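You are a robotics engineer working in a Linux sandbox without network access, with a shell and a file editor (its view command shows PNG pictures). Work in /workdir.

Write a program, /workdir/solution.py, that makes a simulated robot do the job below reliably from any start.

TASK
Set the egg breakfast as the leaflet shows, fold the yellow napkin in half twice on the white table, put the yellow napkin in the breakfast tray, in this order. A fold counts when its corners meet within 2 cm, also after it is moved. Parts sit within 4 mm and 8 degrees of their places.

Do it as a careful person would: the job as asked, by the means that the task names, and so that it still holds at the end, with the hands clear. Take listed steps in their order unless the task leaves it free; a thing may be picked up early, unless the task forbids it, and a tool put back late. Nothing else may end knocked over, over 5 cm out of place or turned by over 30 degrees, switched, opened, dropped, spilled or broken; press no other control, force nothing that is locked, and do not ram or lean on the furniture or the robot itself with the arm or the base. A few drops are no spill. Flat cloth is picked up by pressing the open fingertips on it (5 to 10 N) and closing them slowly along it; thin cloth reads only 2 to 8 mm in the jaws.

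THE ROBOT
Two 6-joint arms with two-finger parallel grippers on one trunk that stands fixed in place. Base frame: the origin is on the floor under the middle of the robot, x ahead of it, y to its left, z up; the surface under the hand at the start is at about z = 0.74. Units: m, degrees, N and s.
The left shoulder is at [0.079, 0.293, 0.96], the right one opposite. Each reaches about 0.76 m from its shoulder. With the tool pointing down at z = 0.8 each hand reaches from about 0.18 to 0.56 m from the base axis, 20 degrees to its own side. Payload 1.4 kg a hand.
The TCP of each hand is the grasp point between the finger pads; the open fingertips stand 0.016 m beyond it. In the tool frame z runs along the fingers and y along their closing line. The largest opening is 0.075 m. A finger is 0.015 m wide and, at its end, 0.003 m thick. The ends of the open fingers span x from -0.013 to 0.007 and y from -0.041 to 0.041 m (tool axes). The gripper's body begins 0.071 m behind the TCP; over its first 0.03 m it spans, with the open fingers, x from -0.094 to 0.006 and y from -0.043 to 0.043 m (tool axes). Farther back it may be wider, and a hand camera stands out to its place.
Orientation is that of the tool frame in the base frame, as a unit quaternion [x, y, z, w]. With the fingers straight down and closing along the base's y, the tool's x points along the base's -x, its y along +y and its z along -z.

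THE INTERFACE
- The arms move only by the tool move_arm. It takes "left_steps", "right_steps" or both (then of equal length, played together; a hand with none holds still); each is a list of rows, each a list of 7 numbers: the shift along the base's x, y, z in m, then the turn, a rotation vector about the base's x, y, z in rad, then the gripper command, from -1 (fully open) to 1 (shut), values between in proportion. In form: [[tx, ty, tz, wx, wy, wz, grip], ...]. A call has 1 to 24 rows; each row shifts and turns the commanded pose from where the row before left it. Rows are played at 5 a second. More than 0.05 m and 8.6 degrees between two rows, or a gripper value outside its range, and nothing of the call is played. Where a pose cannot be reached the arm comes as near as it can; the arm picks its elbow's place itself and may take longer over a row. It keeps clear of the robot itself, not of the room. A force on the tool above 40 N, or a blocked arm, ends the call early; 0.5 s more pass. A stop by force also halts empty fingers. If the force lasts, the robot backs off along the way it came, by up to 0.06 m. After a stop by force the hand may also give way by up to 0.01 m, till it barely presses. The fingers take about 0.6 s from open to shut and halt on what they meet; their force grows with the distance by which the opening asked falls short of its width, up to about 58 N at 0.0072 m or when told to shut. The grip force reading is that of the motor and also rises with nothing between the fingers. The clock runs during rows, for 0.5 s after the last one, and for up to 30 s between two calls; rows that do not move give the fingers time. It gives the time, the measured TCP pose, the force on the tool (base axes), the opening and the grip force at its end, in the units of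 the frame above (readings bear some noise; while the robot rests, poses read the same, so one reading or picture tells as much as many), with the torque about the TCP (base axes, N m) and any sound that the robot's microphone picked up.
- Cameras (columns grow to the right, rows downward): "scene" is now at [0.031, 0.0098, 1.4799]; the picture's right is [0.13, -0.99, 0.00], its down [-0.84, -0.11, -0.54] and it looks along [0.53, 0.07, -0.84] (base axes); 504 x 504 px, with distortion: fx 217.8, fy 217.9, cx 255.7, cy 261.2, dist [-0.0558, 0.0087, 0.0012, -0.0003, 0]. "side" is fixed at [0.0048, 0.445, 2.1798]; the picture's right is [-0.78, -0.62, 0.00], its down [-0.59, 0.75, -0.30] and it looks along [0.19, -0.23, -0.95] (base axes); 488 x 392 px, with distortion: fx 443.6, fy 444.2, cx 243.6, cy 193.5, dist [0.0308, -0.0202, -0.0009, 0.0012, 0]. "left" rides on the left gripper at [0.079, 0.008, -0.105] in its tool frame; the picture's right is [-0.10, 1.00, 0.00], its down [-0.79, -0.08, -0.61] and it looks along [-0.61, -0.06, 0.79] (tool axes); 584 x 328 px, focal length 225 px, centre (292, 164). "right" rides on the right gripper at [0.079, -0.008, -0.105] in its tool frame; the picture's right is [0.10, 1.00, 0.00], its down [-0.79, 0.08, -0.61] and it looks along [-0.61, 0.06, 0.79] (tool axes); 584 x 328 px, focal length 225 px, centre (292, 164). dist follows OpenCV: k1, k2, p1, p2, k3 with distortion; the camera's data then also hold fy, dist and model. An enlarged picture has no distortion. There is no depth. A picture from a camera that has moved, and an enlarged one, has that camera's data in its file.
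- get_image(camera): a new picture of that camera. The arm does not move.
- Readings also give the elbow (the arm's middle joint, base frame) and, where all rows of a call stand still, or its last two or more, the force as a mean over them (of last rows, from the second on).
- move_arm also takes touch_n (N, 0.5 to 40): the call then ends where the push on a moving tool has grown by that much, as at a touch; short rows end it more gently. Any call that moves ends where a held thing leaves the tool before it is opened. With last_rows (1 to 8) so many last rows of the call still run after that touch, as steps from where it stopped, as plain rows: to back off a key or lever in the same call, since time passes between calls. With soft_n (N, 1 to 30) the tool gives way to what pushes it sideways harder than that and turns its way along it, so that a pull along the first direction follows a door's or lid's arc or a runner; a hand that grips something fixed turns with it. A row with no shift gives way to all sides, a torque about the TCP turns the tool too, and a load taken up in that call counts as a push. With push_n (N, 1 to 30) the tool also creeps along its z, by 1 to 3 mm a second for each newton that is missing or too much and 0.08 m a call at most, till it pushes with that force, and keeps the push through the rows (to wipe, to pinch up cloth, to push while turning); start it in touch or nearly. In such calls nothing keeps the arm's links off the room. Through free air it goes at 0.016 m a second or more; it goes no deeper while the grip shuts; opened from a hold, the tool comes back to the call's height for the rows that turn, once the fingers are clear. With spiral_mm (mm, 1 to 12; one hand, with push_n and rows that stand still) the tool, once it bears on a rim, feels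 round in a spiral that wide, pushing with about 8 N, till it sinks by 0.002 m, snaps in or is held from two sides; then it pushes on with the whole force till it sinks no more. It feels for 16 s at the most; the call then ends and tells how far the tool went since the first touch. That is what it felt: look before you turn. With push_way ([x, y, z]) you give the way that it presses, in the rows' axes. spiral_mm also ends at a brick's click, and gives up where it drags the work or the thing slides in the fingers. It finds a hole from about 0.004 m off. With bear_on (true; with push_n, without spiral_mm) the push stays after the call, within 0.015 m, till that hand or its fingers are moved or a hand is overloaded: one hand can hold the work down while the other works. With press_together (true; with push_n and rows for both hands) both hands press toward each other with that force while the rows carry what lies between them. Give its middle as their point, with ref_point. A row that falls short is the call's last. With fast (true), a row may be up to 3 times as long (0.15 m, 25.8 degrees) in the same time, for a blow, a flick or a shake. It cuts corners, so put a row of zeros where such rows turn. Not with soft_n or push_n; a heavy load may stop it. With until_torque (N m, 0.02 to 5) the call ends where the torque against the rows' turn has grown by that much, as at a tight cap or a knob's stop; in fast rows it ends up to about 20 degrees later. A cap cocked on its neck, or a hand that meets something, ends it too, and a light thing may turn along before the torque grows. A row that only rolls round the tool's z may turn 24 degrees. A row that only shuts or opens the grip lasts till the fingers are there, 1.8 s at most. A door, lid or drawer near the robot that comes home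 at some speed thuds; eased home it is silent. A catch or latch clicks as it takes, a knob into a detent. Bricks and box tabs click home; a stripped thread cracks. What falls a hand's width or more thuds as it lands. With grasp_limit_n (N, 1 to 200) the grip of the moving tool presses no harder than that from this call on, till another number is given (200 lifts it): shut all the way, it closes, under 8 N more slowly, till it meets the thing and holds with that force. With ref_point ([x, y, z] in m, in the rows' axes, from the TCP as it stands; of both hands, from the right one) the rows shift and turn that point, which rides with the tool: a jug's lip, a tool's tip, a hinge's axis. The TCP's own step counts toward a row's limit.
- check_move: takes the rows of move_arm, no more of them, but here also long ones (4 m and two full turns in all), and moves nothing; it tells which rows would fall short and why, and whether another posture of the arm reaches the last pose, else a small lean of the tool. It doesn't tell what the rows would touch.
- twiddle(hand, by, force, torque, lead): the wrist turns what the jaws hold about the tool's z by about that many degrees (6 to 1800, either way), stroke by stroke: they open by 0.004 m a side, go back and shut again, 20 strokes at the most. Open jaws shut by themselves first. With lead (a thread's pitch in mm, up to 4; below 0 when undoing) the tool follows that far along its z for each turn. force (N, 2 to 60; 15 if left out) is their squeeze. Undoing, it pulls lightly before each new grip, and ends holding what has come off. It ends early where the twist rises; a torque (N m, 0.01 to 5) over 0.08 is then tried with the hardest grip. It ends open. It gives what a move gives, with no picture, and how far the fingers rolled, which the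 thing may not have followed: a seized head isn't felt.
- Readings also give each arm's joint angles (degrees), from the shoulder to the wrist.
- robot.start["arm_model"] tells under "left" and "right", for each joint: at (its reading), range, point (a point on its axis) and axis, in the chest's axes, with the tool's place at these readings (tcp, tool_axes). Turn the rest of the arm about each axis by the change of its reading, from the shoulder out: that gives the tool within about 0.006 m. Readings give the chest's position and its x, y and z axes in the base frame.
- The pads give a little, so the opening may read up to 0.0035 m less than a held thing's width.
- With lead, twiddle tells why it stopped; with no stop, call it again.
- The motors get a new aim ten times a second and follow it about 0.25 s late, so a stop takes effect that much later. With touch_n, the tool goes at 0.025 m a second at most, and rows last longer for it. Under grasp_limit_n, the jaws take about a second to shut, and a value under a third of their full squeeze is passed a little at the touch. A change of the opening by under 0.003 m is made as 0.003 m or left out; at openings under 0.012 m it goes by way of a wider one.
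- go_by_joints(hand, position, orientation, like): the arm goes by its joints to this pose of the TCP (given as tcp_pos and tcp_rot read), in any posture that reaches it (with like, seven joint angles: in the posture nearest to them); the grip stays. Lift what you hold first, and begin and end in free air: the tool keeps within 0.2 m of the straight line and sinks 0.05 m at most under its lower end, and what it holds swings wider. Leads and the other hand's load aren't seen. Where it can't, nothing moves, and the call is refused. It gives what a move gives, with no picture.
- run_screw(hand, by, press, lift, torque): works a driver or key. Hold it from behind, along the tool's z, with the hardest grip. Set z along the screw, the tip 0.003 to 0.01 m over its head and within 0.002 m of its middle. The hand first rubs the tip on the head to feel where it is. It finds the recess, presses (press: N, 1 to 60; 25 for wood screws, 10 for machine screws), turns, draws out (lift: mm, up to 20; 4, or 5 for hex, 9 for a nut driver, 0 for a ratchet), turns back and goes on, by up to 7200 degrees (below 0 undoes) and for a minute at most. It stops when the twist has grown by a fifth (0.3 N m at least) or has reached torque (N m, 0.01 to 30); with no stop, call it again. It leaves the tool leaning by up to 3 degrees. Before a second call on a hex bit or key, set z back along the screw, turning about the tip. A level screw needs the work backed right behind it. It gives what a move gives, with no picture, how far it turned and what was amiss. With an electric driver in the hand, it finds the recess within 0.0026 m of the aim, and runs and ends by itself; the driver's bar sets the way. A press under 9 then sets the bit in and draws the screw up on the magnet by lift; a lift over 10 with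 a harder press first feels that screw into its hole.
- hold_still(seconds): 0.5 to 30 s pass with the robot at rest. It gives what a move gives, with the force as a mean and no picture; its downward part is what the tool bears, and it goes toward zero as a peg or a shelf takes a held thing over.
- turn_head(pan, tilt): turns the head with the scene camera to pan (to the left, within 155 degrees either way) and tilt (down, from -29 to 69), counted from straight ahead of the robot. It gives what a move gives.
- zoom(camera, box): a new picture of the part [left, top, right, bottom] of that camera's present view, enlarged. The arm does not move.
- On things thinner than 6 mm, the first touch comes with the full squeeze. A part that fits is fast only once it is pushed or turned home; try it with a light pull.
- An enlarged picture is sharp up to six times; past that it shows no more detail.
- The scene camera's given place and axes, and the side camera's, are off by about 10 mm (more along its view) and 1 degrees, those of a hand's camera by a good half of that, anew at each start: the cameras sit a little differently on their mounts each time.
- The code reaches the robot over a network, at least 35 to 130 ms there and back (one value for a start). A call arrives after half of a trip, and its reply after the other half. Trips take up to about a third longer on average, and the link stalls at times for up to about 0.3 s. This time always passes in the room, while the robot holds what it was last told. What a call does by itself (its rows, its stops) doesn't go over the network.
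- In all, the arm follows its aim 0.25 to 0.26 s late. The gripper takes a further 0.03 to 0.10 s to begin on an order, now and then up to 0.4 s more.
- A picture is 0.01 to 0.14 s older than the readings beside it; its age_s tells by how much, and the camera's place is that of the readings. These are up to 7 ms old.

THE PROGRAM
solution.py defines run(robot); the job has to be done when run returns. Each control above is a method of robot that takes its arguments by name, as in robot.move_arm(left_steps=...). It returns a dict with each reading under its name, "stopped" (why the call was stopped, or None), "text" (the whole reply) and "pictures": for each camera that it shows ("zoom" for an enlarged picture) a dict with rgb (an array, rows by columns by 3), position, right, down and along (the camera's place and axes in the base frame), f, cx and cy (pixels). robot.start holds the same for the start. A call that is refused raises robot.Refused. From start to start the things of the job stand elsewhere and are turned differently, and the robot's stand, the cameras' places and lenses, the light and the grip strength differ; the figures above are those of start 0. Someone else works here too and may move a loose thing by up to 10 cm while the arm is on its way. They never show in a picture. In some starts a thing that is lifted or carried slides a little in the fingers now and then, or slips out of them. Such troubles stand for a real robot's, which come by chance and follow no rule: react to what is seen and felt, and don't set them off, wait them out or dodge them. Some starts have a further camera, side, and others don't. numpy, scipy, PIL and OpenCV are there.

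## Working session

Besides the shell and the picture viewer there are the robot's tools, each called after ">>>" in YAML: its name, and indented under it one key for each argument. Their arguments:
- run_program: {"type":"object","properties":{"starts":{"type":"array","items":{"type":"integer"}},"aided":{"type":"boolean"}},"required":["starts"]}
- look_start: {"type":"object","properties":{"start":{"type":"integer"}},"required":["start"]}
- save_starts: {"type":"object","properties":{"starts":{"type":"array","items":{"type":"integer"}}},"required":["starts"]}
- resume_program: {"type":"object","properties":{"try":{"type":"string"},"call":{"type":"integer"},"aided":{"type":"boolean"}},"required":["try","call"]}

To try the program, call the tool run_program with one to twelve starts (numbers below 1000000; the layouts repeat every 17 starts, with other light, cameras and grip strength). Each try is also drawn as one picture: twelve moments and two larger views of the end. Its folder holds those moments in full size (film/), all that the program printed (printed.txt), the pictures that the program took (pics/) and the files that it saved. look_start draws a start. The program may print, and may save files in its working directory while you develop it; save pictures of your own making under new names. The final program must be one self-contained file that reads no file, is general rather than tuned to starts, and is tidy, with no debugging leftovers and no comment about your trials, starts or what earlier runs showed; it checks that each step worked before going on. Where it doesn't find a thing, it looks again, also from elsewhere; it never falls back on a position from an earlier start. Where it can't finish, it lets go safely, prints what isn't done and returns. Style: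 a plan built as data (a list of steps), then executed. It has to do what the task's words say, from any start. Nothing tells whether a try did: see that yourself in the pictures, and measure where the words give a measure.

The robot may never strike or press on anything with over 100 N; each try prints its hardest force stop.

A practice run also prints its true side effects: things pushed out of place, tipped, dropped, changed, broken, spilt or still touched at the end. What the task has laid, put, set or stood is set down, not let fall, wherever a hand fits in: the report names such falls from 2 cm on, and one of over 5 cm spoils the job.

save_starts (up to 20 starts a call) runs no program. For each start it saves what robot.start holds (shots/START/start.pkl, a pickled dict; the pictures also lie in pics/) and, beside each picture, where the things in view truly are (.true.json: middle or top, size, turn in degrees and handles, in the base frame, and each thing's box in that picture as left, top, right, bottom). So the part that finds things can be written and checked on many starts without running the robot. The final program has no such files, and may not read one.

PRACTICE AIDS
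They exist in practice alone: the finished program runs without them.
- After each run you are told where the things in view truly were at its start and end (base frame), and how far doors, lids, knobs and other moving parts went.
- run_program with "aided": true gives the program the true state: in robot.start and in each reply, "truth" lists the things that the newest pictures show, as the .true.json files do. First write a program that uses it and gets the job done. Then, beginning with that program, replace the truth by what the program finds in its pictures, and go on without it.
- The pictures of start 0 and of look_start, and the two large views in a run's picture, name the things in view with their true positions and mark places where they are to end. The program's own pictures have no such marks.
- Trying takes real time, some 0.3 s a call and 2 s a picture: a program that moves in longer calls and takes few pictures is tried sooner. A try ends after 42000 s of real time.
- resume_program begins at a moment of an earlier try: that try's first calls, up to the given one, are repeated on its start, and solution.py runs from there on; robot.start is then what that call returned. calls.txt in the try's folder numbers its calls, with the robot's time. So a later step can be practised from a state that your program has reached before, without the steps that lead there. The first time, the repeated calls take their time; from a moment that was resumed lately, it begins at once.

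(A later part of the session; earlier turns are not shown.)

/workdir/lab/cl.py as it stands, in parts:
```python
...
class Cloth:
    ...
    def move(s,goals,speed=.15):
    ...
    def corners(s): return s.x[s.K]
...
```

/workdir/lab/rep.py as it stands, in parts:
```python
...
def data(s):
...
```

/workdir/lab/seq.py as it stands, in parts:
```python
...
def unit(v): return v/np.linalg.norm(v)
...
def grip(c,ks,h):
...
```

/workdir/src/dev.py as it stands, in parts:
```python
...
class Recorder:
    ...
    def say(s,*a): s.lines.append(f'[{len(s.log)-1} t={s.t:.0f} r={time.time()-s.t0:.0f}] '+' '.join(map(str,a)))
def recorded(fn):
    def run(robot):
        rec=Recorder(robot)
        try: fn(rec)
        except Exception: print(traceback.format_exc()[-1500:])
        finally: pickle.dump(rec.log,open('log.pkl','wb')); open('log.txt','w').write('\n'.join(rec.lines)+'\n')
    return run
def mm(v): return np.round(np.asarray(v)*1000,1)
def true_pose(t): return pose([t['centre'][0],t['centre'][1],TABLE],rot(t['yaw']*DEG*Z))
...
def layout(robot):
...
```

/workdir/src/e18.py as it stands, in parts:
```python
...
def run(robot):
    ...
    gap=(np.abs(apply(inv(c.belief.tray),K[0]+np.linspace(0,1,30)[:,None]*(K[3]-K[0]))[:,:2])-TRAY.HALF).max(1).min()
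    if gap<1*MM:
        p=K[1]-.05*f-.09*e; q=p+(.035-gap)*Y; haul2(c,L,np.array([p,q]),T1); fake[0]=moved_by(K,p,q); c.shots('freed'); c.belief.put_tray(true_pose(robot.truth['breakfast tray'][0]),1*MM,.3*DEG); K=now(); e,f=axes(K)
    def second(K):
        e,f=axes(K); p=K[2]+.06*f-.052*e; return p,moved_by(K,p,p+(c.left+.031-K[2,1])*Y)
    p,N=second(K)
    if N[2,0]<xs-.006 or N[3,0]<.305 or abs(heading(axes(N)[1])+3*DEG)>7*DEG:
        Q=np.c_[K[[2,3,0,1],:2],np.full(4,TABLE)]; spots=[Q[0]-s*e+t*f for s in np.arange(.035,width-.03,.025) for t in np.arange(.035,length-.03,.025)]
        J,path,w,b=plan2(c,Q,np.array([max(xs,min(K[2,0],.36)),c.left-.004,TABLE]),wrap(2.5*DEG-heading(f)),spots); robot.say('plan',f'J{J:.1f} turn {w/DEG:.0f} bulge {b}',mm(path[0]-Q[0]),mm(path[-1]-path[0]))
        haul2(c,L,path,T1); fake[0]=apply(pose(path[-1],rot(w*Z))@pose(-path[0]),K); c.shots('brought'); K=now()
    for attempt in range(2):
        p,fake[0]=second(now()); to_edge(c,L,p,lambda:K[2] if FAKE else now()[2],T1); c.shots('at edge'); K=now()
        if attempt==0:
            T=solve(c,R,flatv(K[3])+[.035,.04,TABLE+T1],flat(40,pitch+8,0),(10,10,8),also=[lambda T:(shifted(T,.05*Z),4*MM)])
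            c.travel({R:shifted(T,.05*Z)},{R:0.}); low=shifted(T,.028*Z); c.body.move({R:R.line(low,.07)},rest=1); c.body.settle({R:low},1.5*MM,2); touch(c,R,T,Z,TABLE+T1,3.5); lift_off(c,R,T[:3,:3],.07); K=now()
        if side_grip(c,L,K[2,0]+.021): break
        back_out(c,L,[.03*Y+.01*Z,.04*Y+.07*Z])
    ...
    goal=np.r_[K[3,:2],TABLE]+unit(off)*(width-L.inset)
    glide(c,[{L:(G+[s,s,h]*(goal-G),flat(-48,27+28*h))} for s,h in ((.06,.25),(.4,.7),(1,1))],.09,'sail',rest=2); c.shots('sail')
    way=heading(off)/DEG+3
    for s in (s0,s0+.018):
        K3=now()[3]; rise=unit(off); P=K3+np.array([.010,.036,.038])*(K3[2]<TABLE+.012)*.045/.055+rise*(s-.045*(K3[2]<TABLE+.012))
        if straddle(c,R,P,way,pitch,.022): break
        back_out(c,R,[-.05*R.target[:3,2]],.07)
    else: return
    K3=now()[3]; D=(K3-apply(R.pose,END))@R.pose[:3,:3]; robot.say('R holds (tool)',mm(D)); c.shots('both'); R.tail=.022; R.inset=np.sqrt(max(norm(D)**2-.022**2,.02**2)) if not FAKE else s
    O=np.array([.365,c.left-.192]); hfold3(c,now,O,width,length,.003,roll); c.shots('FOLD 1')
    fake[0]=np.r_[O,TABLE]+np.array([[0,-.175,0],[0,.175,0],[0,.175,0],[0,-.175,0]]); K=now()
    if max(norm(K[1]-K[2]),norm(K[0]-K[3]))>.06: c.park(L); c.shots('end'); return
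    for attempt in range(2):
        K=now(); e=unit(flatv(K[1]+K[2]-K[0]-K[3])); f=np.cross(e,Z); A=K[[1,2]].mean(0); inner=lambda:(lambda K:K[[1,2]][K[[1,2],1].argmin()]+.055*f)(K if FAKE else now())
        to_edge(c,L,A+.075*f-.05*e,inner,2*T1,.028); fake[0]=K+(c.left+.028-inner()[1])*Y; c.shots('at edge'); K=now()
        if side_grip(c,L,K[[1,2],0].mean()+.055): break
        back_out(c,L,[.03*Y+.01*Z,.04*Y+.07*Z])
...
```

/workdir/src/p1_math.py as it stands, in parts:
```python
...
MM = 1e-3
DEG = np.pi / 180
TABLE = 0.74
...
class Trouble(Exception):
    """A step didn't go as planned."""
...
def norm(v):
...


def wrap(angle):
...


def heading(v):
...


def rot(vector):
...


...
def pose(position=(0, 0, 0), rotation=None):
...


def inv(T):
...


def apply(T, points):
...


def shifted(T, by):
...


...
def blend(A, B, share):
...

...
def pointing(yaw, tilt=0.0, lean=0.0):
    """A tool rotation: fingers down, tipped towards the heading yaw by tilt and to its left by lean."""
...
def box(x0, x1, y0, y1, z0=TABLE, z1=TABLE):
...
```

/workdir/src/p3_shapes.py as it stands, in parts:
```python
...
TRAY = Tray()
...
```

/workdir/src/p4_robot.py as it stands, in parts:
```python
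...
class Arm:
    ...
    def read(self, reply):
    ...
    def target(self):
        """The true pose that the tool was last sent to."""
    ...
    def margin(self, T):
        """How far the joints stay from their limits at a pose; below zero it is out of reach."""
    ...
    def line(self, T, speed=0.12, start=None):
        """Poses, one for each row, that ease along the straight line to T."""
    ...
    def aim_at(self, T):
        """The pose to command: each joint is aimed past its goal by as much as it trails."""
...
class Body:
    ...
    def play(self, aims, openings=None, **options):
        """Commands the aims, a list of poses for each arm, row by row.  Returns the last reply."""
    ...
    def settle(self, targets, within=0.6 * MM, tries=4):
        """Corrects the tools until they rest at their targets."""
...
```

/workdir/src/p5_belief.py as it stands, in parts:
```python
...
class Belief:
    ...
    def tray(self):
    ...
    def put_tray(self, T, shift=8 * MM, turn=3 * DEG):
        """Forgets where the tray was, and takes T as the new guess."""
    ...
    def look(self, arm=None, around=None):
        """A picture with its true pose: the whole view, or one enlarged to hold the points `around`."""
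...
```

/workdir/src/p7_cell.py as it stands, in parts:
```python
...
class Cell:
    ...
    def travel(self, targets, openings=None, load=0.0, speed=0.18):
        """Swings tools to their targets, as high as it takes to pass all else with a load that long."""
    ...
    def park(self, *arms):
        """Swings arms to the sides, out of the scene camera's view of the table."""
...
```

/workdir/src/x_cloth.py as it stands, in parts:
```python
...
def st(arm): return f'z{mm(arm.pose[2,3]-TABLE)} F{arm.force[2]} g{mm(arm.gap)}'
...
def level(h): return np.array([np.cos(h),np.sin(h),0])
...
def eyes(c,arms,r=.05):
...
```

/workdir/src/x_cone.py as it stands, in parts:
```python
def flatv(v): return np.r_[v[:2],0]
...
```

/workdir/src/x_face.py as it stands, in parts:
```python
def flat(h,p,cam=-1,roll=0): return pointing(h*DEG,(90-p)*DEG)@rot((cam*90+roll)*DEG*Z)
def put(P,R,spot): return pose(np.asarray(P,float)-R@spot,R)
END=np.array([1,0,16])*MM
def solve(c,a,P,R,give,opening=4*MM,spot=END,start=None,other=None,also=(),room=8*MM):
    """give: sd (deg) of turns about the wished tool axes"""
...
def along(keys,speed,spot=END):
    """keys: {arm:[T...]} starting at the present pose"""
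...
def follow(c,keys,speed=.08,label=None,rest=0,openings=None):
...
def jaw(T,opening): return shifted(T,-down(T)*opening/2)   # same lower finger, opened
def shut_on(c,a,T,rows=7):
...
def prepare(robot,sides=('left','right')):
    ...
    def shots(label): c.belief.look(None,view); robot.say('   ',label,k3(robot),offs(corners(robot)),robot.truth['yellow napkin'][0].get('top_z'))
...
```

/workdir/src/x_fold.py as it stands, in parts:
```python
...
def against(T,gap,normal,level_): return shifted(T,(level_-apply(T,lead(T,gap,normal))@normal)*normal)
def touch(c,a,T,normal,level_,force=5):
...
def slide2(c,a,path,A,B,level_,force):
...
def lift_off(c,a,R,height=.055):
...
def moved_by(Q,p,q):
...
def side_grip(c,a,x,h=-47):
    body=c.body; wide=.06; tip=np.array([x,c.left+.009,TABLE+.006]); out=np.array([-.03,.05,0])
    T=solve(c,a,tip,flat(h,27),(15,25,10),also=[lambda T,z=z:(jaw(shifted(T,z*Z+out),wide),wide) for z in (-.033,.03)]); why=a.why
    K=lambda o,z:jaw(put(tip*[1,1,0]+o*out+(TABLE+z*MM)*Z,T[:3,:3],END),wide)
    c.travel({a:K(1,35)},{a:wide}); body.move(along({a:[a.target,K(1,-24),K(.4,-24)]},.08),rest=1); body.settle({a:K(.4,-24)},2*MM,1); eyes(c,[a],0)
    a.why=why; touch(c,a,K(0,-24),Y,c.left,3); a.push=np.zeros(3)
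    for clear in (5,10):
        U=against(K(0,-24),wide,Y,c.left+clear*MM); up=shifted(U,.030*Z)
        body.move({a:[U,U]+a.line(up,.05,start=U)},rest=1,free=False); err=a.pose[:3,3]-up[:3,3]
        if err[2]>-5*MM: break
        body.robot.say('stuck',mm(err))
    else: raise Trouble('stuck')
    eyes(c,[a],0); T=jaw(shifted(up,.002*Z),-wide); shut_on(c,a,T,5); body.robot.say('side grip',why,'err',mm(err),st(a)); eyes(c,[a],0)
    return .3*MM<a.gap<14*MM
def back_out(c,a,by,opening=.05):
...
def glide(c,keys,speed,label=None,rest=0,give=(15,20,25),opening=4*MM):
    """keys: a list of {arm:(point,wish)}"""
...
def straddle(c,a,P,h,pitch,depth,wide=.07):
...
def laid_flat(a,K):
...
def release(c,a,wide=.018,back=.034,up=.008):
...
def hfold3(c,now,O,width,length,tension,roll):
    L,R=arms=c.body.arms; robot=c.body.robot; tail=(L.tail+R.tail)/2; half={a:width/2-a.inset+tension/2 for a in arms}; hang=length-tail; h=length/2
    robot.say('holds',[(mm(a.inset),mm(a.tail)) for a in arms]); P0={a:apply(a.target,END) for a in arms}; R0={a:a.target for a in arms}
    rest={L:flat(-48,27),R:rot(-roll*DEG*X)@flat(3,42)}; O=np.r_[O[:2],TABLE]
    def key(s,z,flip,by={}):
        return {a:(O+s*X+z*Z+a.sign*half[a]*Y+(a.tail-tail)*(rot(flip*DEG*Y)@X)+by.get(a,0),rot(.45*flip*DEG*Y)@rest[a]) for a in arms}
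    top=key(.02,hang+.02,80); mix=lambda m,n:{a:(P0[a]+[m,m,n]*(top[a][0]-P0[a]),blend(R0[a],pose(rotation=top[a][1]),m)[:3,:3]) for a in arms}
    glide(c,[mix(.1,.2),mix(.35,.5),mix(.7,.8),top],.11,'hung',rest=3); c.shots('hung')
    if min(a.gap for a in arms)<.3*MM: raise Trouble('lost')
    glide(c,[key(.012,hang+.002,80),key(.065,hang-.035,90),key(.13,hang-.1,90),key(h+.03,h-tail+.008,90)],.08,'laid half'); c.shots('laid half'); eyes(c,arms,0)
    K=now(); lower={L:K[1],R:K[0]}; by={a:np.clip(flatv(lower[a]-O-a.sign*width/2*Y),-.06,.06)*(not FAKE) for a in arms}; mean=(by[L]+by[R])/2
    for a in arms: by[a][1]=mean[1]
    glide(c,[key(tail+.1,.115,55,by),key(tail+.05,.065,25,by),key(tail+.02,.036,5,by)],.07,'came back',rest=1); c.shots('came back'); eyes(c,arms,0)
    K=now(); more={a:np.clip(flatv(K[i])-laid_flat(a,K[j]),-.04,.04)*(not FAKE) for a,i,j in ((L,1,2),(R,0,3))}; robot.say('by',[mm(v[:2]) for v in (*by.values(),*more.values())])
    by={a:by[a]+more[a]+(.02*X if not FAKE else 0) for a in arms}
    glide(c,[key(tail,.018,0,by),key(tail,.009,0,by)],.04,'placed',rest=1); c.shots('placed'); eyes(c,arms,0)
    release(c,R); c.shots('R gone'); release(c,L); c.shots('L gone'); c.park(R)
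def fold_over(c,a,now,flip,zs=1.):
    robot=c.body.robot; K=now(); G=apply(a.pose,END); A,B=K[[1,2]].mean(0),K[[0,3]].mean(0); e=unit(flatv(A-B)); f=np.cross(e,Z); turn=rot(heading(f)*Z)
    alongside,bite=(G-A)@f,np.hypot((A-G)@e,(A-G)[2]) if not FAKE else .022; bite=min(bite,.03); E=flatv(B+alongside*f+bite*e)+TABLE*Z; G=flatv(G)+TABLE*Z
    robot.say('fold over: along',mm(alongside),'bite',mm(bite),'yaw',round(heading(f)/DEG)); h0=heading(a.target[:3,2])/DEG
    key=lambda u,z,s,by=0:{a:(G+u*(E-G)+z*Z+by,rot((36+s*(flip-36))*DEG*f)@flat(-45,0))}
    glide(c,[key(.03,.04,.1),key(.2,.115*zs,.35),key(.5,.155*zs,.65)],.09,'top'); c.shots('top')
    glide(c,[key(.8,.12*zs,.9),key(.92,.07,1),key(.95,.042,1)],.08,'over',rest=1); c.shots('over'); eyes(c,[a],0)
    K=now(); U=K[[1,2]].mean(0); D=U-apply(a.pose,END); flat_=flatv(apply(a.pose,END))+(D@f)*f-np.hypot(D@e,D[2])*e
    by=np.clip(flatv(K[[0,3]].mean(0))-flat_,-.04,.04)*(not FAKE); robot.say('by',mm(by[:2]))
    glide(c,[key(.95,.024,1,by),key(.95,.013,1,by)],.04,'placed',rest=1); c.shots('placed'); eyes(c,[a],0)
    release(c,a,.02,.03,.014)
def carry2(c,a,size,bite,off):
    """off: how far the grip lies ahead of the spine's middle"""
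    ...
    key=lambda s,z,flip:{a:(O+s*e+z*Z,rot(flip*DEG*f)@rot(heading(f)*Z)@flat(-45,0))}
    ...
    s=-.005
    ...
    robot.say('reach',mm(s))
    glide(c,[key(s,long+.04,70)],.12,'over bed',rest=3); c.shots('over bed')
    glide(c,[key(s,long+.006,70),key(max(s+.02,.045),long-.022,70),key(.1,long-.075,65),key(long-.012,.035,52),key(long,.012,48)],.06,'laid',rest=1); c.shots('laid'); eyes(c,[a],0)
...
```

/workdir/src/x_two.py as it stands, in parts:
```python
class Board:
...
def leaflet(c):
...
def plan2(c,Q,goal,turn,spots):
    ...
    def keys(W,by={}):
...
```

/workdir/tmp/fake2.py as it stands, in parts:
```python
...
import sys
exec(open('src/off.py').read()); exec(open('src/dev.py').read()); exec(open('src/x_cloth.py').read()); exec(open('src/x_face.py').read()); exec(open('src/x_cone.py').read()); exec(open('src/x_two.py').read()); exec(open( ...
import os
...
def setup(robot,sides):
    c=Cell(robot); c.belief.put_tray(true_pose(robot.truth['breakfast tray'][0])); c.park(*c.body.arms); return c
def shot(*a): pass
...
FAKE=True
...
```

```bash
cd /workdir; sed -n '/^def flatv/,/^def plan_drag/p' src/x_cone.py | head -20; cat > src/x_f2.py <<'E'
def haul3(c,a,path,thick,wish=None,give=(25,15,60),force=7):
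    body=c.body; path=np.c_[path[:,:2],np.full(len(path),TABLE+thick)]; n=len(path)-1; out=unit(flatv(path[-1]-a.base))
    also=[lambda T:(shifted(T,.06*Z+.012*out),4*MM)]; wish=pointing(heading(path[n//2]-a.base)) if wish is None else wish
    A=solve(c,a,path[0],wish,give,also=also,room=12*MM)
    B=solve(c,a,path[-1],A[:3,:3],(15,15,15),also=also,room=12*MM); why=a.why
    A=solve(c,a,path[0],B[:3,:3],(15,15,15),also=also,room=12*MM); a.why+=why
    c.travel({a:shifted(A,.07*Z)},{a:0.}); low=shifted(A,.024*Z); body.move({a:a.line(low,.07)},rest=1); body.settle({a:low},1.5*MM,2)
    touch(c,a,A,Z,TABLE+thick); p0=apply(a.pose,END); path=path+flatv(p0-path[0]); way=unit(path[-1]-path[-2]); end=path[-1].copy(); path[-1]+=2*MM*way
    slide2(c,a,path,A,B,TABLE+thick,force)
    body.robot.say('dragged',mm((end-path[0])[:2]),'err',mm(apply(a.pose,END)-end),st(a)); lift_off(c,a,B[:3,:3])
def grip_keys(c,a,x,h,wide):
    tip=np.array([x,c.left+.009,TABLE+.006]); out=np.array([-.03,.05,0])
    T=solve(c,a,tip,flat(h,27),(15,25,10),also=[lambda T,z=z:(jaw(shifted(T,z*Z+out),wide),wide) for z in (-.046,.03)])
    return lambda o,z:jaw(put(tip*[1,1,0]+o*out+(TABLE+z*MM)*Z,T[:3,:3],END),wide)
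def present(c,a,spot,point,thick,overhang,ahead,h=-47,tol=.004,pitch=32):
    """draws the cloth leftwards until point() overhangs; ends hovering beside it"""
    for k in range(3):
        by=c.left+overhang-point()[1]
        if abs(by)>tol*(k>0 or by<0)+.002*(k==0): p=spot(); haul3(c,a,np.array([p,p+by*Y]),thick,flat(-48,pitch),(15,25,10),4.5); c.moved(p,p+by*Y)
        elif k: break
        K=grip_keys(c,a,point()[0]+ahead,h,.07); c.travel({a:K(1,35)},{a:.07}); c.shots('at edge'); eyes(c,[a],0)
def side_grip2(c,a,x,first,h=-47):
    body=c.body; wide=.07; K=grip_keys(c,a,x,h,wide); why=a.why; low=-24 if first else -40
    body.move(along({a:[a.target,K(1,20),K(1,low),K(.4,low)]},.08),rest=1); body.settle({a:K(.4,low)},2*MM,1); eyes(c,[a],0)
    if first: a.why=why; touch(c,a,K(0,low),Y,c.left,3); a.push=np.zeros(3)
    for clear in (6,11):
        U=against(K(0,low),wide,Y,c.left+clear*MM); up=shifted(U,(6-low)*MM*Z)
        body.move({a:([U,U] if first or clear>6 else a.line(U,.05)+[U])+a.line(up,.05,start=U)},rest=1,free=False); err=a.pose[:3,3]-up[:3,3]
        if err[2]>-14*MM: break
        body.robot.say('stuck',mm(err))
    else: raise Trouble('stuck')
    eyes(c,[a],0); T=jaw(shifted(up,.002*Z),-wide); shut_on(c,a,T,6); body.robot.say('side grip',why,'err',mm(err),st(a)); c.shots('gripped'); eyes(c,[a],0)
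    return .3*MM<a.gap<14*MM
def glide2(c,keys,speed,label=None,rest=0,opening=4*MM):
    """keys: a list of {arm:(point,wish,give)}"""
    last={a:a.target for a in keys[0]}; out={a:[] for a in last}; whys=[]
    for k in keys:
        for a,(P,R,give) in k.items():
            last[a]=solve(c,a,P,R,give,opening,start=last[a],other={b:last[b] for b in last if b is not a}); out[a].append(last[a])
            if a.side=='right' or len(k)==1: whys.append(a.why[a.why.index('x'):-1])
    follow(c,out,speed,label,rest); c.body.robot.say('      keys',whys)
def edge_frame(u): f=unit(np.cross(u,Z)); return np.c_[f,u,np.cross(f,u)]
def hfold4(c,now,O,width,length,tension,apex,way,nu):
    L,R=arms=c.body.arms; robot=c.body.robot; tail=(L.tail+R.tail)/2; half={a:width/2-a.inset+tension/2 for a in arms}; hang=length-tail; h=length/2; f=level(way*DEG); n=np.cross(Z,f); W=rot(way*DEG*Z)
    P0={a:apply(a.target,END) for a in arms}; L0=L.target; O=np.r_[O[:2],TABLE]; u0=unit(P0[L]-P0[R]); span=half[L]+half[R]; soft={L:(15,20,25),R:(45,6,20)}
    robot.say('holds',[(mm(a.inset),mm(a.tail)) for a in arms],'span',mm(span),mm(norm(P0[L]-P0[R])),'nu',round(np.arcsin(u0@R.target[:3,2])/DEG))
    def key(s,z,flip,flipR,by={}):
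        return {a:(O+s*f+z*Z+a.sign*half[a]*n+(a.tail-tail)*(rot(flip*DEG*n)@f)+by.get(a,0),W@(rot(.45*flip*DEG*Y)@flat(-48,27) if a is L else rot(flipR*DEG*Y)@flat(nu,0)),soft[a]) for a in arms}
    top=key(.0,hang+.02,80,25); M0=(P0[L]+P0[R])/2; M1=(top[L][0]+top[R][0])/2; turn=np.cross(u0,n); turn=unit(turn)*np.arccos(u0@n)
    def mix(m,k):
        u=rot(m*turn)@u0; M=M0+[m,m,k]*(M1-M0); d=(norm(P0[L]-P0[R])*(1-m)+span*m-.006)/2
        return {L:(M+d*u,blend(L0,pose(rotation=top[L][1]),m)[:3,:3],soft[L]),R:(M-d*u,edge_frame(u)@rot((90-65*m)*DEG*Y)@flat(nu,0),soft[R])}
    glide2(c,[mix(.12,.16),mix(.35,.42),mix(.6,.68),mix(.82,.88),top],.11,'hung',rest=3); c.shots('hung'); eyes(c,arms,0)
    if min(a.gap for a in arms)<.3*MM: raise Trouble('lost')
    glide2(c,[key(.0,hang,80,25),key(.055,hang-.037,90,25),key(.125,hang-.1,90,20),key(h+.022,apex,90,15)],.08,'laid half'); c.shots('laid half'); eyes(c,arms,0)
    def aim():
        K=now(); lower={L:K[1],R:K[0]}; by={a:np.clip(flatv(lower[a]-O-a.sign*width/2*n),-.06,.06)*(not FAKE) for a in arms}; mean=(by[L]+by[R])/2
        return {a:by[a]+((mean-by[a])@n)*n for a in arms}
    by=aim(); glide2(c,[key(tail+.135,apex-.008,80,15,by),key(tail+.078,.115,55,20,by),key(tail+.038,.07,30,28,by)],.07,'came back',rest=1); c.shots('came back'); eyes(c,arms,0)
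    K=now(); robot.say('by',[mm(v[:2]) for v in by.values()],[mm(v[:2]) for v in aim().values()],'tails',[mm(laid_flat(a,K[j])-flatv(apply(a.pose,END)))[:2] for a,j in ((L,2),(R,3))]); by=aim()
    glide2(c,[key(tail+.017,.04,10,36,by),key(tail+.004,.02,0,40,by),key(tail,.009,0,40,by)],.05,'placed',rest=1); c.shots('placed'); eyes(c,arms,0)
    release(c,R); c.shots('R gone'); release(c,L); c.shots('L gone'); c.park(R)
def fold_over2(c,a,now,flip,apex,K,G):
    """K, G: the corners before the grip and the grip point then"""
    robot=c.body.robot; A,B=K[[1,2]].mean(0),K[[0,3]].mean(0); e=unit(flatv(A-B)); f=np.cross(e,Z); G=flatv(G)+TABLE*Z
    alongside,bite=(G-A)@f,np.hypot((A-G)@e,(A-G)[2]); target=lambda:flatv(now()[[0,3]].mean(0)+alongside*f+bite*e)+TABLE*Z; E=target(); S=norm(G-B); ua=.5+(apex-(S-.168))/norm(E-G)
    robot.say('fold over: along',mm(alongside),'bite',mm(bite),'yaw',round(heading(f)/DEG),'S',mm(S),'ua',round(ua,2))
    key=lambda u,z,s,by=0:{a:(G+u*(E-G)+z*Z+by,rot((36+s*(flip-36))*DEG*f)@flat(-45,0),(15,20,25))}
    glide2(c,[key(.03,.04,.1),key(.22,.115,.3),key(ua,apex,.55)],.09,'top'); c.shots('top')
    glide2(c,[key(.77,.125,.8),key(.885,.075,.95)],.08,'over',rest=1); c.shots('over'); eyes(c,[a],0)
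    by=target()-E; glide2(c,[key(.955,.042,1,by)],.06,'nearly',rest=1); c.shots('nearly'); eyes(c,[a],0); by2=target()-E; robot.say('by',mm(by[:2]),mm(by2[:2])); by=by2
    glide2(c,[key(.99,.024,1,by),key(1,.013,1,by)],.04,'placed',rest=1); c.shots('placed'); eyes(c,[a],0)
    T=a.target; c.body.move({a:[T]*3},{a:[.014]},free=False); P=apply(T,END); out=unit(-e-.35*f)
    glide(c,[{a:(P+b,T[:3,:3])} for b in (.004*Z+.01*out,.004*Z+.036*out,.045*out+.06*Z)],.05,'let go',give=(15,15,15),opening=.014)
def pat(c,a,S,way,thick):
    P=flatv(S)+(TABLE+thick)*Z; up=-.03*way+.035*Z
    T=solve(c,a,P-.012*way,flat(-48,48),(15,25,10),also=[lambda T:(shifted(T,up+.04*Z),4*MM)],room=12*MM); T=against(T,0,Z,TABLE+thick)
    c.travel({a:shifted(T,up+.03*Z)},{a:0.}); c.body.move(along({a:[a.target,shifted(T,up),shifted(T,.008*Z-.002*way)]},.06),rest=1,free=False)
    aims=[]
    for k in (0,.5,1,1,1): a.push=-4*k*Z; aims.append(a.aim_at(T))
    c.body.play({a:aims}); lift_off(c,a,T[:3,:3])
def carry3(c,a,d0,bite,size,pitch,over):
    """d0: the direction from the held corner to the opposite one"""
    robot=c.body.robot; tray=c.belief.tray; bed=apply(tray,TRAY.BED); T0=a.target; G=apply(T0,END); nu=wrap(heading(T0[:3,2])-heading(d0))/DEG; long=size*2**.5-bite
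    h=min((wrap(heading(tray[:3,0])+(45+90*k)*DEG) for k in range(4)),key=lambda h:abs(h+45*DEG)); d=level(h); far=bed+size*.707*d; soft=(40,12,15)
    turned=lambda d,p:rot(heading(d)*Z)@rot(p*DEG*Y)@flat(nu,0); key=lambda s,z,p:{a:(far-s*d+z*Z,turned(d,p),soft)}; up=lambda s,z,p:{a:(G+s*d0+z*Z,turned(d0,p),soft)}
    robot.say('carry: nu',round(nu),'bite',mm(bite),'way',round(h/DEG))
    glide2(c,[up(.005,.04,32),up(.04,.125,42),up(.1,long+.005,pitch),up(.12,long+.05,pitch)],.09,'lifted',rest=2); c.shots('lifted'); eyes(c,[a],0)
    if a.gap<.3*MM: raise Trouble('lost')
    s=.012-over
    while a.margin(put(far-s*d+(long+.03)*Z,flat(heading(far-s*d-a.base)/DEG,12),END))<6*DEG and s<.07: s+=.005
    robot.say('reach',mm(s))
    glide2(c,[{a:((G+.12*d0+far-s*d)/2*[1,1,0]+(TABLE+long+.055)*Z,turned(d+d0,pitch),soft)},key(s,long+.03,pitch)],.12,'over bed',rest=3); c.shots('over bed')
    glide2(c,[key(s,long-.005,pitch),key(max(s+.025,.05-over),long-.035,pitch),key(.115-over,long-.095,pitch)],.06,'half laid'); c.shots('half laid')
    glide2(c,[key(long-.045-over/2,.07,45),key(long-.012,.034,45),key(long,.018,45)],.06,'laid',rest=1); c.shots('laid'); eyes(c,[a],0)
    T=a.target; c.body.move({a:[jaw(T,o) for o in (.004,.008,.008)]},{a:[.018]},free=False); P=apply(jaw(T,.008),END)
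    glide(c,[{a:(P+b,T[:3,:3])} for b in (-.012*d+.006*Z,-.03*d+.016*Z,-.04*d+.07*Z)],.05,'let go',give=(15,15,15),opening=.018)
    c.park(a); c.belief.look(None,apply(tray,box(-.16,.16,-.2,.2,0,.02))); c.shots('IN TRAY'); robot.say('bed',mm(apply(inv(tray),corners(robot))-TRAY.BED).round().tolist(),'tray',robot.truth['breakfast tray'][0]['centre'])
def free_napkin(c,K,by):
    L,R=c.body.arms; body=c.body; tray=c.belief.tray; out=tray[:3,0]*np.sign(tray[1,0]); f=np.cross(out,Z); P=tray[:3,3]+(TRAY.HALF[0]-TRAY.WALL/2)*out-.05*f+.011*Z
    T=solve(c,R,P,pointing(heading(f),20*DEG),(6,40,4),.04,also=[lambda T:(shifted(T,.06*Z),.04)],room=2*MM); why=R.why
    c.travel({R:shifted(T,.06*Z)},{R:.04}); low=shifted(T,.025*Z); body.move({R:R.line(low,.07)},rest=1); body.settle({R:low},1*MM,2); eyes(c,[R],0)
    body.move({R:R.line(T,.05)},rest=1); body.grip(R,0,4); body.grip(R,0,2); body.robot.say('rim',why,st(R)); eyes(c,[R],0)
    R.push=2*Z; body.move({R:R.line(shifted(T,.014*Z),.04)},rest=2,free=False); body.robot.say('raised',st(R)); c.shots('raised'); body.robot.say(body.robot.truth['breakfast tray'][0])
    p=K.mean(0)+.06*Y+.03*X; haul3(c,L,np.array([p,p+by*Y]),2*MM); c.moved(p,p+by*Y); c.shots('freed')
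    R.push=np.zeros(3); body.move({R:R.line(T,.04)},rest=1,free=False); body.grip(R,.04,3); body.move({R:R.line(shifted(T,.06*Z),.07)},free=False); c.park(R); c.shots('lowered'); body.robot.say(body.robot.truth['breakfast tray'][0])
E
cat > src/e19.py <<'E'
@recorded
def run(robot):
    n=[1,3,4,5,6,9,10,13,14,16,0,2,7,8,11,12,15].index(layout(robot))
    off=np.array([(.17,.13,.25),(.15,.11,.27)][n%2]); s0,pitch=[(.04,36),(.035,36),(.045,36)][n%3]; tension=[-.005,.001][n//2%2]; apex=[.160,.172][n//4%2]; flip=[145,135][n//3%2]; apex2=[.170,.182][n%2]; hp=[45,60,30][n//2%3]
    robot.say('variant',off,s0,pitch,tension,apex,flip,apex2,hp); c=prepare(robot); leaflet(c); L,R=c.body.arms; fake=[corners(robot)]; now=lambda:fake[0] if FAKE else corners(robot); T1=2*MM
    robot.data=[]; look=c.belief.look
    def keep(*k):
        p=look(*k)
        if p: robot.data.append(dict(call=len(robot.log)-1,camera=p.pose,arms=[a.pose for a in (L,R)],gaps=[a.gap for a in (L,R)],K=corners(robot),x=c.belief.x.copy()))
        return p
    c.belief.look=keep
    def moved(p,q): fake[0]=moved_by(fake[0],p,q) if norm(fake[0][0]-fake[0][2])>.4 else fake[0]+q-p
    c.moved=moved
    def axes(K): return unit(flatv(K[2]-K[3]+K[1]-K[0])),unit(flatv(K[1]-K[2]+K[0]-K[3]))
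    K=now(); width,length=norm(K[2]-K[3]),norm(K[1]-K[2]); e,f=axes(K); xs=.345 if c.left<.38 else .325
    gap=(np.abs(apply(inv(c.belief.tray),K[0]+np.linspace(0,1,30)[:,None]*(K[3]-K[0]))[:,:2])-TRAY.HALF).max(1).min()
    if gap<1*MM:
        free_napkin(c,K,.022-gap); c.belief.put_tray(true_pose(robot.truth['breakfast tray'][0]),1*MM,.3*DEG); K=now(); e,f=axes(K)
    def spot(): K=now(); e,f=axes(K); return K[2]+.06*f-.052*e
    p=spot(); N=moved_by(K,p,p+(c.left+.031-K[2,1])*Y)
    if N[2,0]<xs-.006 or N[3,0]<.31 or abs(heading(axes(N)[1])+3*DEG)>7*DEG:
        Q=np.c_[K[[2,3,0,1],:2],np.full(4,TABLE)]; spots=[Q[0]-s*e+t*f for s in np.arange(.035,width-.03,.025) for t in np.arange(.035,length-.03,.025)]
        J,path,w,b=plan2(c,Q,np.array([max(xs,min(K[2,0],.36)),c.left-.012,TABLE]),wrap(4*DEG-heading(f)),spots); robot.say('plan',f'J{J:.1f} turn {w/DEG:.0f} bulge {b}',mm(path[0]-Q[0]),mm(path[-1]-path[0]))
        haul3(c,L,path,T1); fake[0]=apply(pose(path[-1],rot(w*Z))@pose(-path[0]),K); c.shots('brought'); K=now()
    for attempt in range(2):
        present(c,L,spot,lambda:now()[2],T1,.030,.021); K=now()
        if attempt==0:
            T=solve(c,R,flatv(K[3])+[.035,.04,TABLE+T1],flat(40,pitch+10,0),(10,10,8),also=[lambda T:(shifted(T,.05*Z),4*MM)])
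            c.travel({R:shifted(T,.05*Z)},{R:0.}); low=shifted(T,.028*Z); c.body.move({R:R.line(low,.07)},rest=1); c.body.settle({R:low},1.5*MM,2); touch(c,R,T,Z,TABLE+T1,3.5); lift_off(c,R,T[:3,:3],.07); K=now()
        if side_grip2(c,L,K[2,0]+.021,True): break
        back_out(c,L,[.03*Y+.01*Z,.04*Y+.07*Z])
    else: return
    K=now(); G=apply(L.pose,END); e,f=axes(K); d=norm(K[2]-G); D=unit(flatv(K[2]-G))*d; L.inset,L.tail=D@e,-D@f; robot.say('L holds',mm(K[2]-G))
    goal=np.r_[K[3,:2],TABLE]+unit(off)*(width-L.inset)
    glide(c,[{L:(G+[s,s,h]*(goal-G),flat(-48,27+28*h))} for s,h in ((.06,.25),(.4,.7),(1,1))],.09,'sail',rest=2); c.shots('sail')
    way=heading(off)/DEG+3
    for s in (s0,s0+.018):
        K3=now()[3]; rise=unit(off); P=K3+np.array([.010,.036,.038])*(K3[2]<TABLE+.012)*.045/.055+rise*(s-.045*(K3[2]<TABLE+.012))
        if straddle(c,R,P,way,pitch,.022): break
        back_out(c,R,[-.05*R.target[:3,2]],.07)
    else: return
    K3=now()[3]; D=(K3-apply(R.pose,END))@R.pose[:3,:3]; robot.say('R holds (tool)',mm(D)); c.shots('both'); R.tail=.02; R.inset=np.sqrt(max(norm(D)**2-.02**2,.02**2)) if not FAKE else s
    nu=np.arcsin(unit(apply(L.target,END)-apply(R.target,END))@R.target[:3,2])/DEG+4
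    O=np.array([.36,c.left-.2]); hfold4(c,now,O,width,length,tension,apex,4 if c.left>.44 else 0,nu); c.shots('FOLD 1')
    fake[0]=np.r_[O,TABLE]+np.array([[0,-.175,0],[0,.175,0],[0,.175,0],[0,-.175,0]]); K=now()
    if max(norm(K[1]-K[2]),norm(K[0]-K[3]))>.06: c.park(L); c.shots('end'); return
    def strip(): K=now(); e=unit(flatv(K[1]+K[2]-K[0]-K[3])); return K,e,np.cross(e,Z)
    def spot(): K,e,f=strip(); return K[[1,2]].mean(0)+.07*f-.05*e
    def point(): K,e,f=strip(); A=K[[1,2]].mean(0); return A+.05*f+.6*abs((K[1]-K[2])@e)/2*e
    for attempt in range(2):
        present(c,L,spot,point,2*T1,.029,0); K=now()
        if side_grip2(c,L,point()[0],False): break
        back_out(c,L,[.03*Y+.01*Z,.04*Y+.07*Z])
    else: return
    K,e,f=strip(); fold_over2(c,L,now,flip,apex2,K,apply(L.pose,END)); c.shots('gone'); fake[0]=K[[0,0,0,0]]; K=now(); S=K.mean(0); d=unit(e+f)
    if max(norm(k-S) for k in K)>.05: c.park(L); c.shots('end'); return
    pat(c,L,S,-d,4*T1); c.park(L); c.shots('FOLD 2'); K=now(); S=flatv(K.mean(0))+TABLE*Z; size=.17
    Q=np.array([S,S+size*f,S+size*(e+f),S+size*e]); J,path,w,b=plan2(c,Q,np.array([xs+.02,c.left-.005,TABLE]),wrap(-55*DEG-heading(d)),[S+.045*d]); robot.say('plan',f'J{J:.1f} turn {w/DEG:.0f} bulge {b}',mm(path[-1]-path[0]))
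    haul3(c,L,path,4*T1,flat(-48,48),(15,25,10),5); fake[0]=apply(pose(path[-1],rot(w*Z))@pose(-path[0]),K); c.park(L); c.shots('turned'); d=rot(w*Z)@d
    def point(): K=now(); return K.mean(0)+.6*(K[:,1].max()-K[:,1].mean())*Y
    for attempt in range(2):
        present(c,L,lambda:now().mean(0)+.062*d,point,4*T1,.033,0,pitch=40); d=rot(-8*DEG*Z)@d; S=now().mean(0)
        if side_grip2(c,L,S[0]+.022*d[0]/-d[1],False): break
        back_out(c,L,[.03*Y+.01*Z,.04*Y+.07*Z])
    else: return
    carry3(c,L,d,norm(now().mean(0)-apply(L.pose,END)),size,hp,[0,.015][n%2])
E
python3 - <<'E'
import re
s=open('/workdir/src/dev.py').read()
s=s.replace("finally: pickle.dump(rec.log,open('log.pkl','wb'));","finally: pickle.dump(rec.log,open('log.pkl','wb')); pickle.dump(rec.__dict__.get('data'),open('data.pkl','wb'));")
open('/workdir/src/dev.py','w').write(s)
for f in ('fake','fake2'):
    s=open(f'/workdir/tmp/{f}.py').read()
    s=s.replace("exec(open('src/x_fold.py').read());","exec(open('src/x_fold.py').read()); exec(open('src/x_f2.py').read());")
    open(f'/workdir/tmp/{f}.py','w').write(s)
E
diff tmp/fake.py tmp/fake2.py; (N=14000 timeout 500 python3 tmp/fake2.py src/e19.py 16 > tmp/f16.txt 2>&1 &); N=14000 timeout 500 python3 tmp/fake.py src/e19.py 0 | grep -v '\]     [a-zA-Z ]* \[\[' | cut -c1-330
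```

```text
def flatv(v): return np.r_[v[:2],0]
def trail(centre,gyration,path):
    """centre and turn of a sheet that a fingertip draws along the path"""
    r=(path[0]-centre)[:2]; turn=0; out=[]
    for a,b in zip(path,path[1:]):
        u=(b-a)[:2]; w=(r[0]*u[1]-r[1]*u[0])/(gyration**2+r@r); turn+=w
        r=np.array([r[0]*np.cos(w)-r[1]*np.sin(w),r[0]*np.sin(w)+r[1]*np.cos(w)]); out.append(turn)
    return np.array(out)
def plan_drag(c,Q,goal,turn,spots):
26c26
<     f=Fake(i); os.chdir('tmp'); run(f); os.chdir('..'); print(i,open('tmp/log.txt').read()[-int(os.environ.get('N',300)):])
---
>     f=Fake(i); os.chdir('tmp2'); run(f); os.chdir('..'); print(i,open('tmp2/log.txt').read()[-int(os.environ.get('N',300)):])
0 [0 t=0 r=0] variant [0.17 0.13 0.25] 0.035 36 0.001 0.16 135 0.17 30
[8 t=18 r=1] rim [r h-6 p70 x[0, 0, 0] m22 g111 c15 a251 J0] z26.4 F0 g2.0
[9 t=20 r=1] raised z40.4 F0 g2.0
[9 t=20 r=1] {'name': 'breakfast tray', 'centre': [0.46, -0.02, 0.751], 'size': [0.24, 0.344, 0.022], 'yaw': -96.0, 'tilt': 0, 'foot_top_z': [0.74, 0.762], 'box': [240, 234, 317, 323]}
[12 t=28 r=3] touched [0. 0. 1.] depth 1 held -0.0 miss 0 sd 0 [0 0 0] [l h0 p90 x[0, 0, 0] m37 g198 c89 a129 J0][l h0 p90 x[0, 0, 0] m37 g198 c89 a149 J0]
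[13 t=29 r=3] dragged [ 0.  22.6] err [ 0.  2. -0.] z18.0 F0 g2.0
[19 t=42 r=4] {'name': 'breakfast tray', 'centre': [0.46, -0.02, 0.751], 'size': [0.24, 0.344, 0.022], 'yaw': -96.0, 'tilt': 0, 'foot_top_z': [0.74, 0.762], 'box': [240, 234, 317, 323]}
[19 t=42 r=5] plan J0.6 turn -1 bulge 0 [ 239.5 -152.1    0. ] [69.7 16.4  0. ]
[22 t=47 r=7] touched [0. 0. 1.] depth 1 held -0.0 miss 0 sd 0 [0 0 0] [l h6 p80 x[0, 0, 0] m51 g201 c89 a480 J0][l h6 p80 x[0, -10, 1] m28 g271 c69 a480 J0]
[23 t=50 r=7] dragged [69.7 16.4] err [1.9 0.6 0.9] z18.8 F0 g2.0
[27 t=59 r=9] touched [0. 0. 1.] depth 1 held -0.0 miss 0 sd 0 [0 0 0] [l h-48 p32 x[0, 0, 0] m29 g76 c22 a480 J0][l h-48 p32 x[0, 0, 0] m29 g100 c48 a480 J0]
[28 t=61 r=9] dragged [ 0.  38.4] err [-0.   2.   2.5] z13.0 F0 g2.0
[33 t=70 r=12] touched [0. 0. 1.] depth 1 held -0.0 miss 0 sd 0 [0 0 0] [l h-48 p32 x[0, 0, 0] m29 g100 c48 a480 J0][l h-48 p32 x[0, 0, 0] m29 g96 c48 a480 J0]
[34 t=71 r=12] dragged [ 0.  -5.5] err [ 0.  -2.   2.5] z13.0 F0 g2.0
[40 t=86 r=15] touched [0. 0. 1.] depth 1 held -0.0 miss 0 sd 0 [0 0 0] [r h40 p46 x[0, 0, 0] m50 g47 c26 a144 J0]
[43 t=93 r=16] touched [0. 1. 0.] depth 1 held -0.0 miss 0 sd 0 [0 0 0] [l h-43 p28 x[-1, -3, 0] m27 g95 c64 a147 J0]
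[45 t=97 r=17] side grip [l h-43 p28 x[-1, -3, 0] m27 g95 c64 a147 J0] err [-0.  0.  0.] z15.6 F0 g2.0
[45 t=97 r=17] L holds [-21.   19.7  -8. ]
[46 t=102 r=17] sail m22 g96 [('z264.6 F0 g2.0', [0, 0, 0], '[l h-48 p55 x[0, 0, 0] m22 g249 c235 a89 J0]')]
[49 t=107 r=18] straddled [r h48 p36 x[-6, 0, -2] m60 g45 c18 a135 J0] z20.7 F0 g2.0
[49 t=107 r=18] R holds (tool) [ 30.7 -13.5 -25.1]
[49 t=107 r=18] holds [(19.0, 23.0), (35.0, 20.0)] span 297.0 301.1 nu 0
[50 t=112 r=21] hung m6 g23 [('z369.1 F0 g2.0', [0, 0, 0], '[l h-18 p49 x[9, -33, 1] m7 g227 c235 a65 J3]'), ('z366.0 F0 g2.0', [0, 0, 0], '[r h8 p22 x[3, 0, 0] m8 g128 c222 a59 J0]')]
[50 t=112 r=21]       keys ['x[0, 0, 0] m58 g23 c64 a110 J0', 'x[0, 0, 0] m56 g67 c130 a111 J0', 'x[0, 0, 0] m29 g149 c206 a91 J0', 'x[6, 0, 0] m8 g135 c222 a57 J0', 'x[3, 0, 0] m8 g128 c222 a59 J0']
[51 t=117 r=24] laid half m7 g130 [('z170.5 F0 g2.0', [0, 0, 0], '[l h-44 p50 x[8, -17, 0] m8 g309 c198 a131 J1]'), ('z164.4 F0 g2.0', [0, 0, 0], '[r h8 p10 x[4, 0, 0] m8 g157 c126 a173 J0]')]
[51 t=117 r=24]       keys ['x[0, 0, 0] m8 g132 c222 a63 J0', 'x[0, 0, 0] m14 g169 c222 a100 J0', 'x[0, 0, 0] m23 g210 c211 a141 J0', 'x[4, 0, 0] m8 g157 c126 a173 J0']
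[52 t=120 r=25] came back m7 g72 [('z78.4 F0 g2.0', [0, 0, 0], '[l h-50 p35 x[0, 0, 0] m31 g118 c91 a153 J0]'), ('z78.3 F0 g2.0', [0, 0, 0], '[r h8 p28 x[0, 0, 0] m37 g72 c68 a125 J0]')]
[52 t=120 r=25]       keys ['x[0, 0, 0] m27 g141 c124 a160 J0', 'x[0, 0, 0] m34 g101 c96 a143 J0', 'x[0, 0, 0] m37 g72 c68 a125 J0']
[52 t=120 r=25] by [array([0., 0.]), array([0., 0.])] [array([0., 0.]), array([0., 0.])] tails [array([-93.8,  82.8]), array([-137.8,   18.7])]
[53 t=123 r=26] placed m24 g46 [('z16.3 F0 g2.0', [0, 0, 0], '[l h-44 p27 x[0, 0, 0] m24 g65 c31 a118 J0]'), ('z19.3 F0 g2.0', [0, 0, 0], '[r h9 p40 x[0, 0, 0] m38 g46 c31 a117 J0]')]
[53 t=123 r=26]       keys ['x[0, 0, 0] m39 g62 c54 a120 J0', 'x[0, 0, 0] m38 g53 c42 a118 J0', 'x[0, 0, 0] m38 g46 c31 a117 J0']
[55 t=126 r=27] let go m38 g27 [('z86.1 F0 g2.0', [0, 0, 0], '[r h9 p40 x[0, 0, 0] m42 g58 c65 a73 J0]')]
[57 t=130 r=27] let go m23 g65 [('z84.4 F0 g2.0', [0, 0, 0], '[l h-44 p27 x[0, 0, 0] m23 g73 c98 a73 J0]')]
[59 t=137 r=28]     FOLD 1 [[619, 116, 0], [619, 469, 0], [259, 466, 0], [259, 116, 0]]  0.758
[62 t=143 r=30] touched [0. 0. 1.] depth 1 held -0.0 miss 0 sd 0 [0 0 0] [l h-48 p32 x[0, 0, 0] m28 g108 c14 a480 J0][l h-48 p32 x[0, 0, 0] m29 g131 c49 a480 J0]
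[63 t=145 r=30] dragged [ 0. 54.] err [-0.   2.   2.5] z15.0 F0 g2.0
[68 t=156 r=33] side grip [l h-44 p27 x[0, -3, 0] m24 g128 c47 a480 J0] err [ 0. -0.  0.] z15.2 F0 g2.0
[68 t=156 r=33] fold over: along 50.0 bite 19.4 yaw 0 S 334.3 ua 0.51
[69 t=160 r=33] top m24 g84 [('z182.0 F0 g2.0', [0, 0, 0], '[l h0 p45 x[0, 0, 0] m29 g109 c185 a480 J0]')]
[69 t=160 r=33]       keys ['x[0, 0, 0] m27 g121 c47 a480 J0', 'x[0, 0, 0] m42 g85 c124 a480 J0', 'x[0, 0, 0] m29 g109 c185 a480 J0']
[70 t=163 r=34] over m22 g71 [('z84.2 F0 g2.0', [0, 0, 0], '[l h33 p33 x[0, 0, 0] m27 g71 c87 a405 J0]')]
[70 t=163 r=34]       keys ['x[0, 0, 0] m23 g83 c140 a471 J0', 'x[0, 0, 0] m27 g71 c87 a405 J0']
[71 t=164 r=34] nearly m27 g71 [('z50.5 F0 g2.0', [0, 0, 0], '[l h35 p30 x[0, 0, 0] m30 g71 c40 a376 J0]')]
[71 t=164 r=34]       keys ['x[0, 0, 0] m30 g71 c40 a376 J0']
[71 t=164 r=34] by [0. 0.] [0. 0.]
[72 t=166 r=34] placed m30 g71 [('z21.7 F0 g2.0', [0, 0, 0], '[l h36 p31 x[0, 1, -1] m30 g72 c8 a368 J0]')]
[72 t=166 r=34]       keys ['x[0, 0, 0] m30 g71 c19 a368 J0', 'x[0, 1, -1] m30 g72 c8 a368 J0']
[74 t=170 r=35] let go m27 g57 [('z81.7 F0 g2.0', [0, 0, 0], '[l h36 p31 x[0, 0, 0] m27 g57 c59 a314 J0]')]
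[79 t=183 r=36]     FOLD 2 [[619, 116, 0], [619, 469, 0], [259, 466, 0], [259, 116, 0]]  0.758
[79 t=183 r=36] plan J6.2 turn -102 bulge -0.08 [-22.4 246.4   0. ]
[82 t=191 r=38] touched [0. 0. 1.] depth 1 held -0.0 miss 0 sd 0 [0 0 0] [l h-48 p48 x[0, 0, 0] m25 g79 c43 a480 J0][l h-48 p48 x[0, 0, 0] m44 g72 c54 a480 J0]
[84 t=197 r=38] dragged [-22.4 246.4] err [0.5 1.9 2.1] z22.0 F0 g2.0
[89 t=208 r=40] touched [0. 0. 1.] depth 1 held -0.0 miss 0 sd 0 [0 0 0] [l h-48 p40 x[0, 0, 0] m36 g71 c38 a480 J0][l h-48 p40 x[0, 0, 0] m37 g94 c64 a480 J0]
[90 t=210 r=40] dragged [ 0.  38.1] err [-0.   2.   2.3] z20.6 F0 g2.0
[95 t=221 r=43] side grip [l h-43 p28 x[-1, -3, 0] m27 g96 c63 a480 J0] err [ 0. -0.  0.] z15.6 F0 g2.0
[95 t=221 r=43] carry: nu 21 bite 26.8 way -51
[96 t=225 r=44] lifted m24 g82 [('z279.2 F0 g2.0', [0, 0, 0], '[l h-40 p28 x[0, 0, 0] m24 g170 c235 a480 J0]')]
[96 t=225 r=44]       keys ['x[0, 0, 0] m27 g91 c87 a480 J0', 'x[0, 0, 0] m35 g97 c164 a480 J0', 'x[0, 0, 0] m24 g154 c228 a480 J0', 'x[0, 0, 0] m24 g170 c235 a480 J0']
[96 t=225 r=44] reach 12.0
[98 t=232 r=44] over bed m25 g145 [('z257.2 F0 g2.0', [0, 0, 0], '[l h-27 p28 x[0, 0, 0] m28 g215 c201 a251 J0]')]
[98 t=232 r=44]       keys ['x[0, 0, 0] m32 g164 c235 a443 J0', 'x[0, 0, 0] m28 g215 c201 a251 J0']
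[99 t=235 r=45] half laid m23 g84 [('z132.2 F0 g2.0', [0, 0, 0], '[l h-27 p28 x[0, 0, 0] m23 g84 c105 a259 J0]')]
[99 t=235 r=45]       keys ['x[0, 0, 0] m28 g190 c173 a246 J0', 'x[0, 0, 0] m28 g152 c169 a244 J0', 'x[0, 0, 0] m23 g84 c105 a259 J0']
[100 t=239 r=46] laid m9 g16 [('z34.8 F0 g2.0', [0, 0, 0], '[l h-22 p41 x[0, 0, 0] m9 g16 c16 a310 J0]')]
[100 t=239 r=46]       keys ['x[0, 0, 0] m20 g49 c76 a277 J0', 'x[0, 0, 0] m11 g23 c34 a300 J0', 'x[0, 0, 0] m9 g16 c16 a310 J0']
[102 t=242 r=47] let go m7 g11 [('z108.5 F0 g2.0', [0, 0, 0], '[l h-20 p45 x[-5, 0, 0] m7 g33 c67 a304 J0]')]
[103 t=247 r=47] bed [[-152.0, 201.0, -6.0], [-503.0, 164.0, -6.0], [-462.0, -194.0, -6.0], [-114.0, -157.0, -6.0]] tray [0.46, -0.02, 0.751]
```

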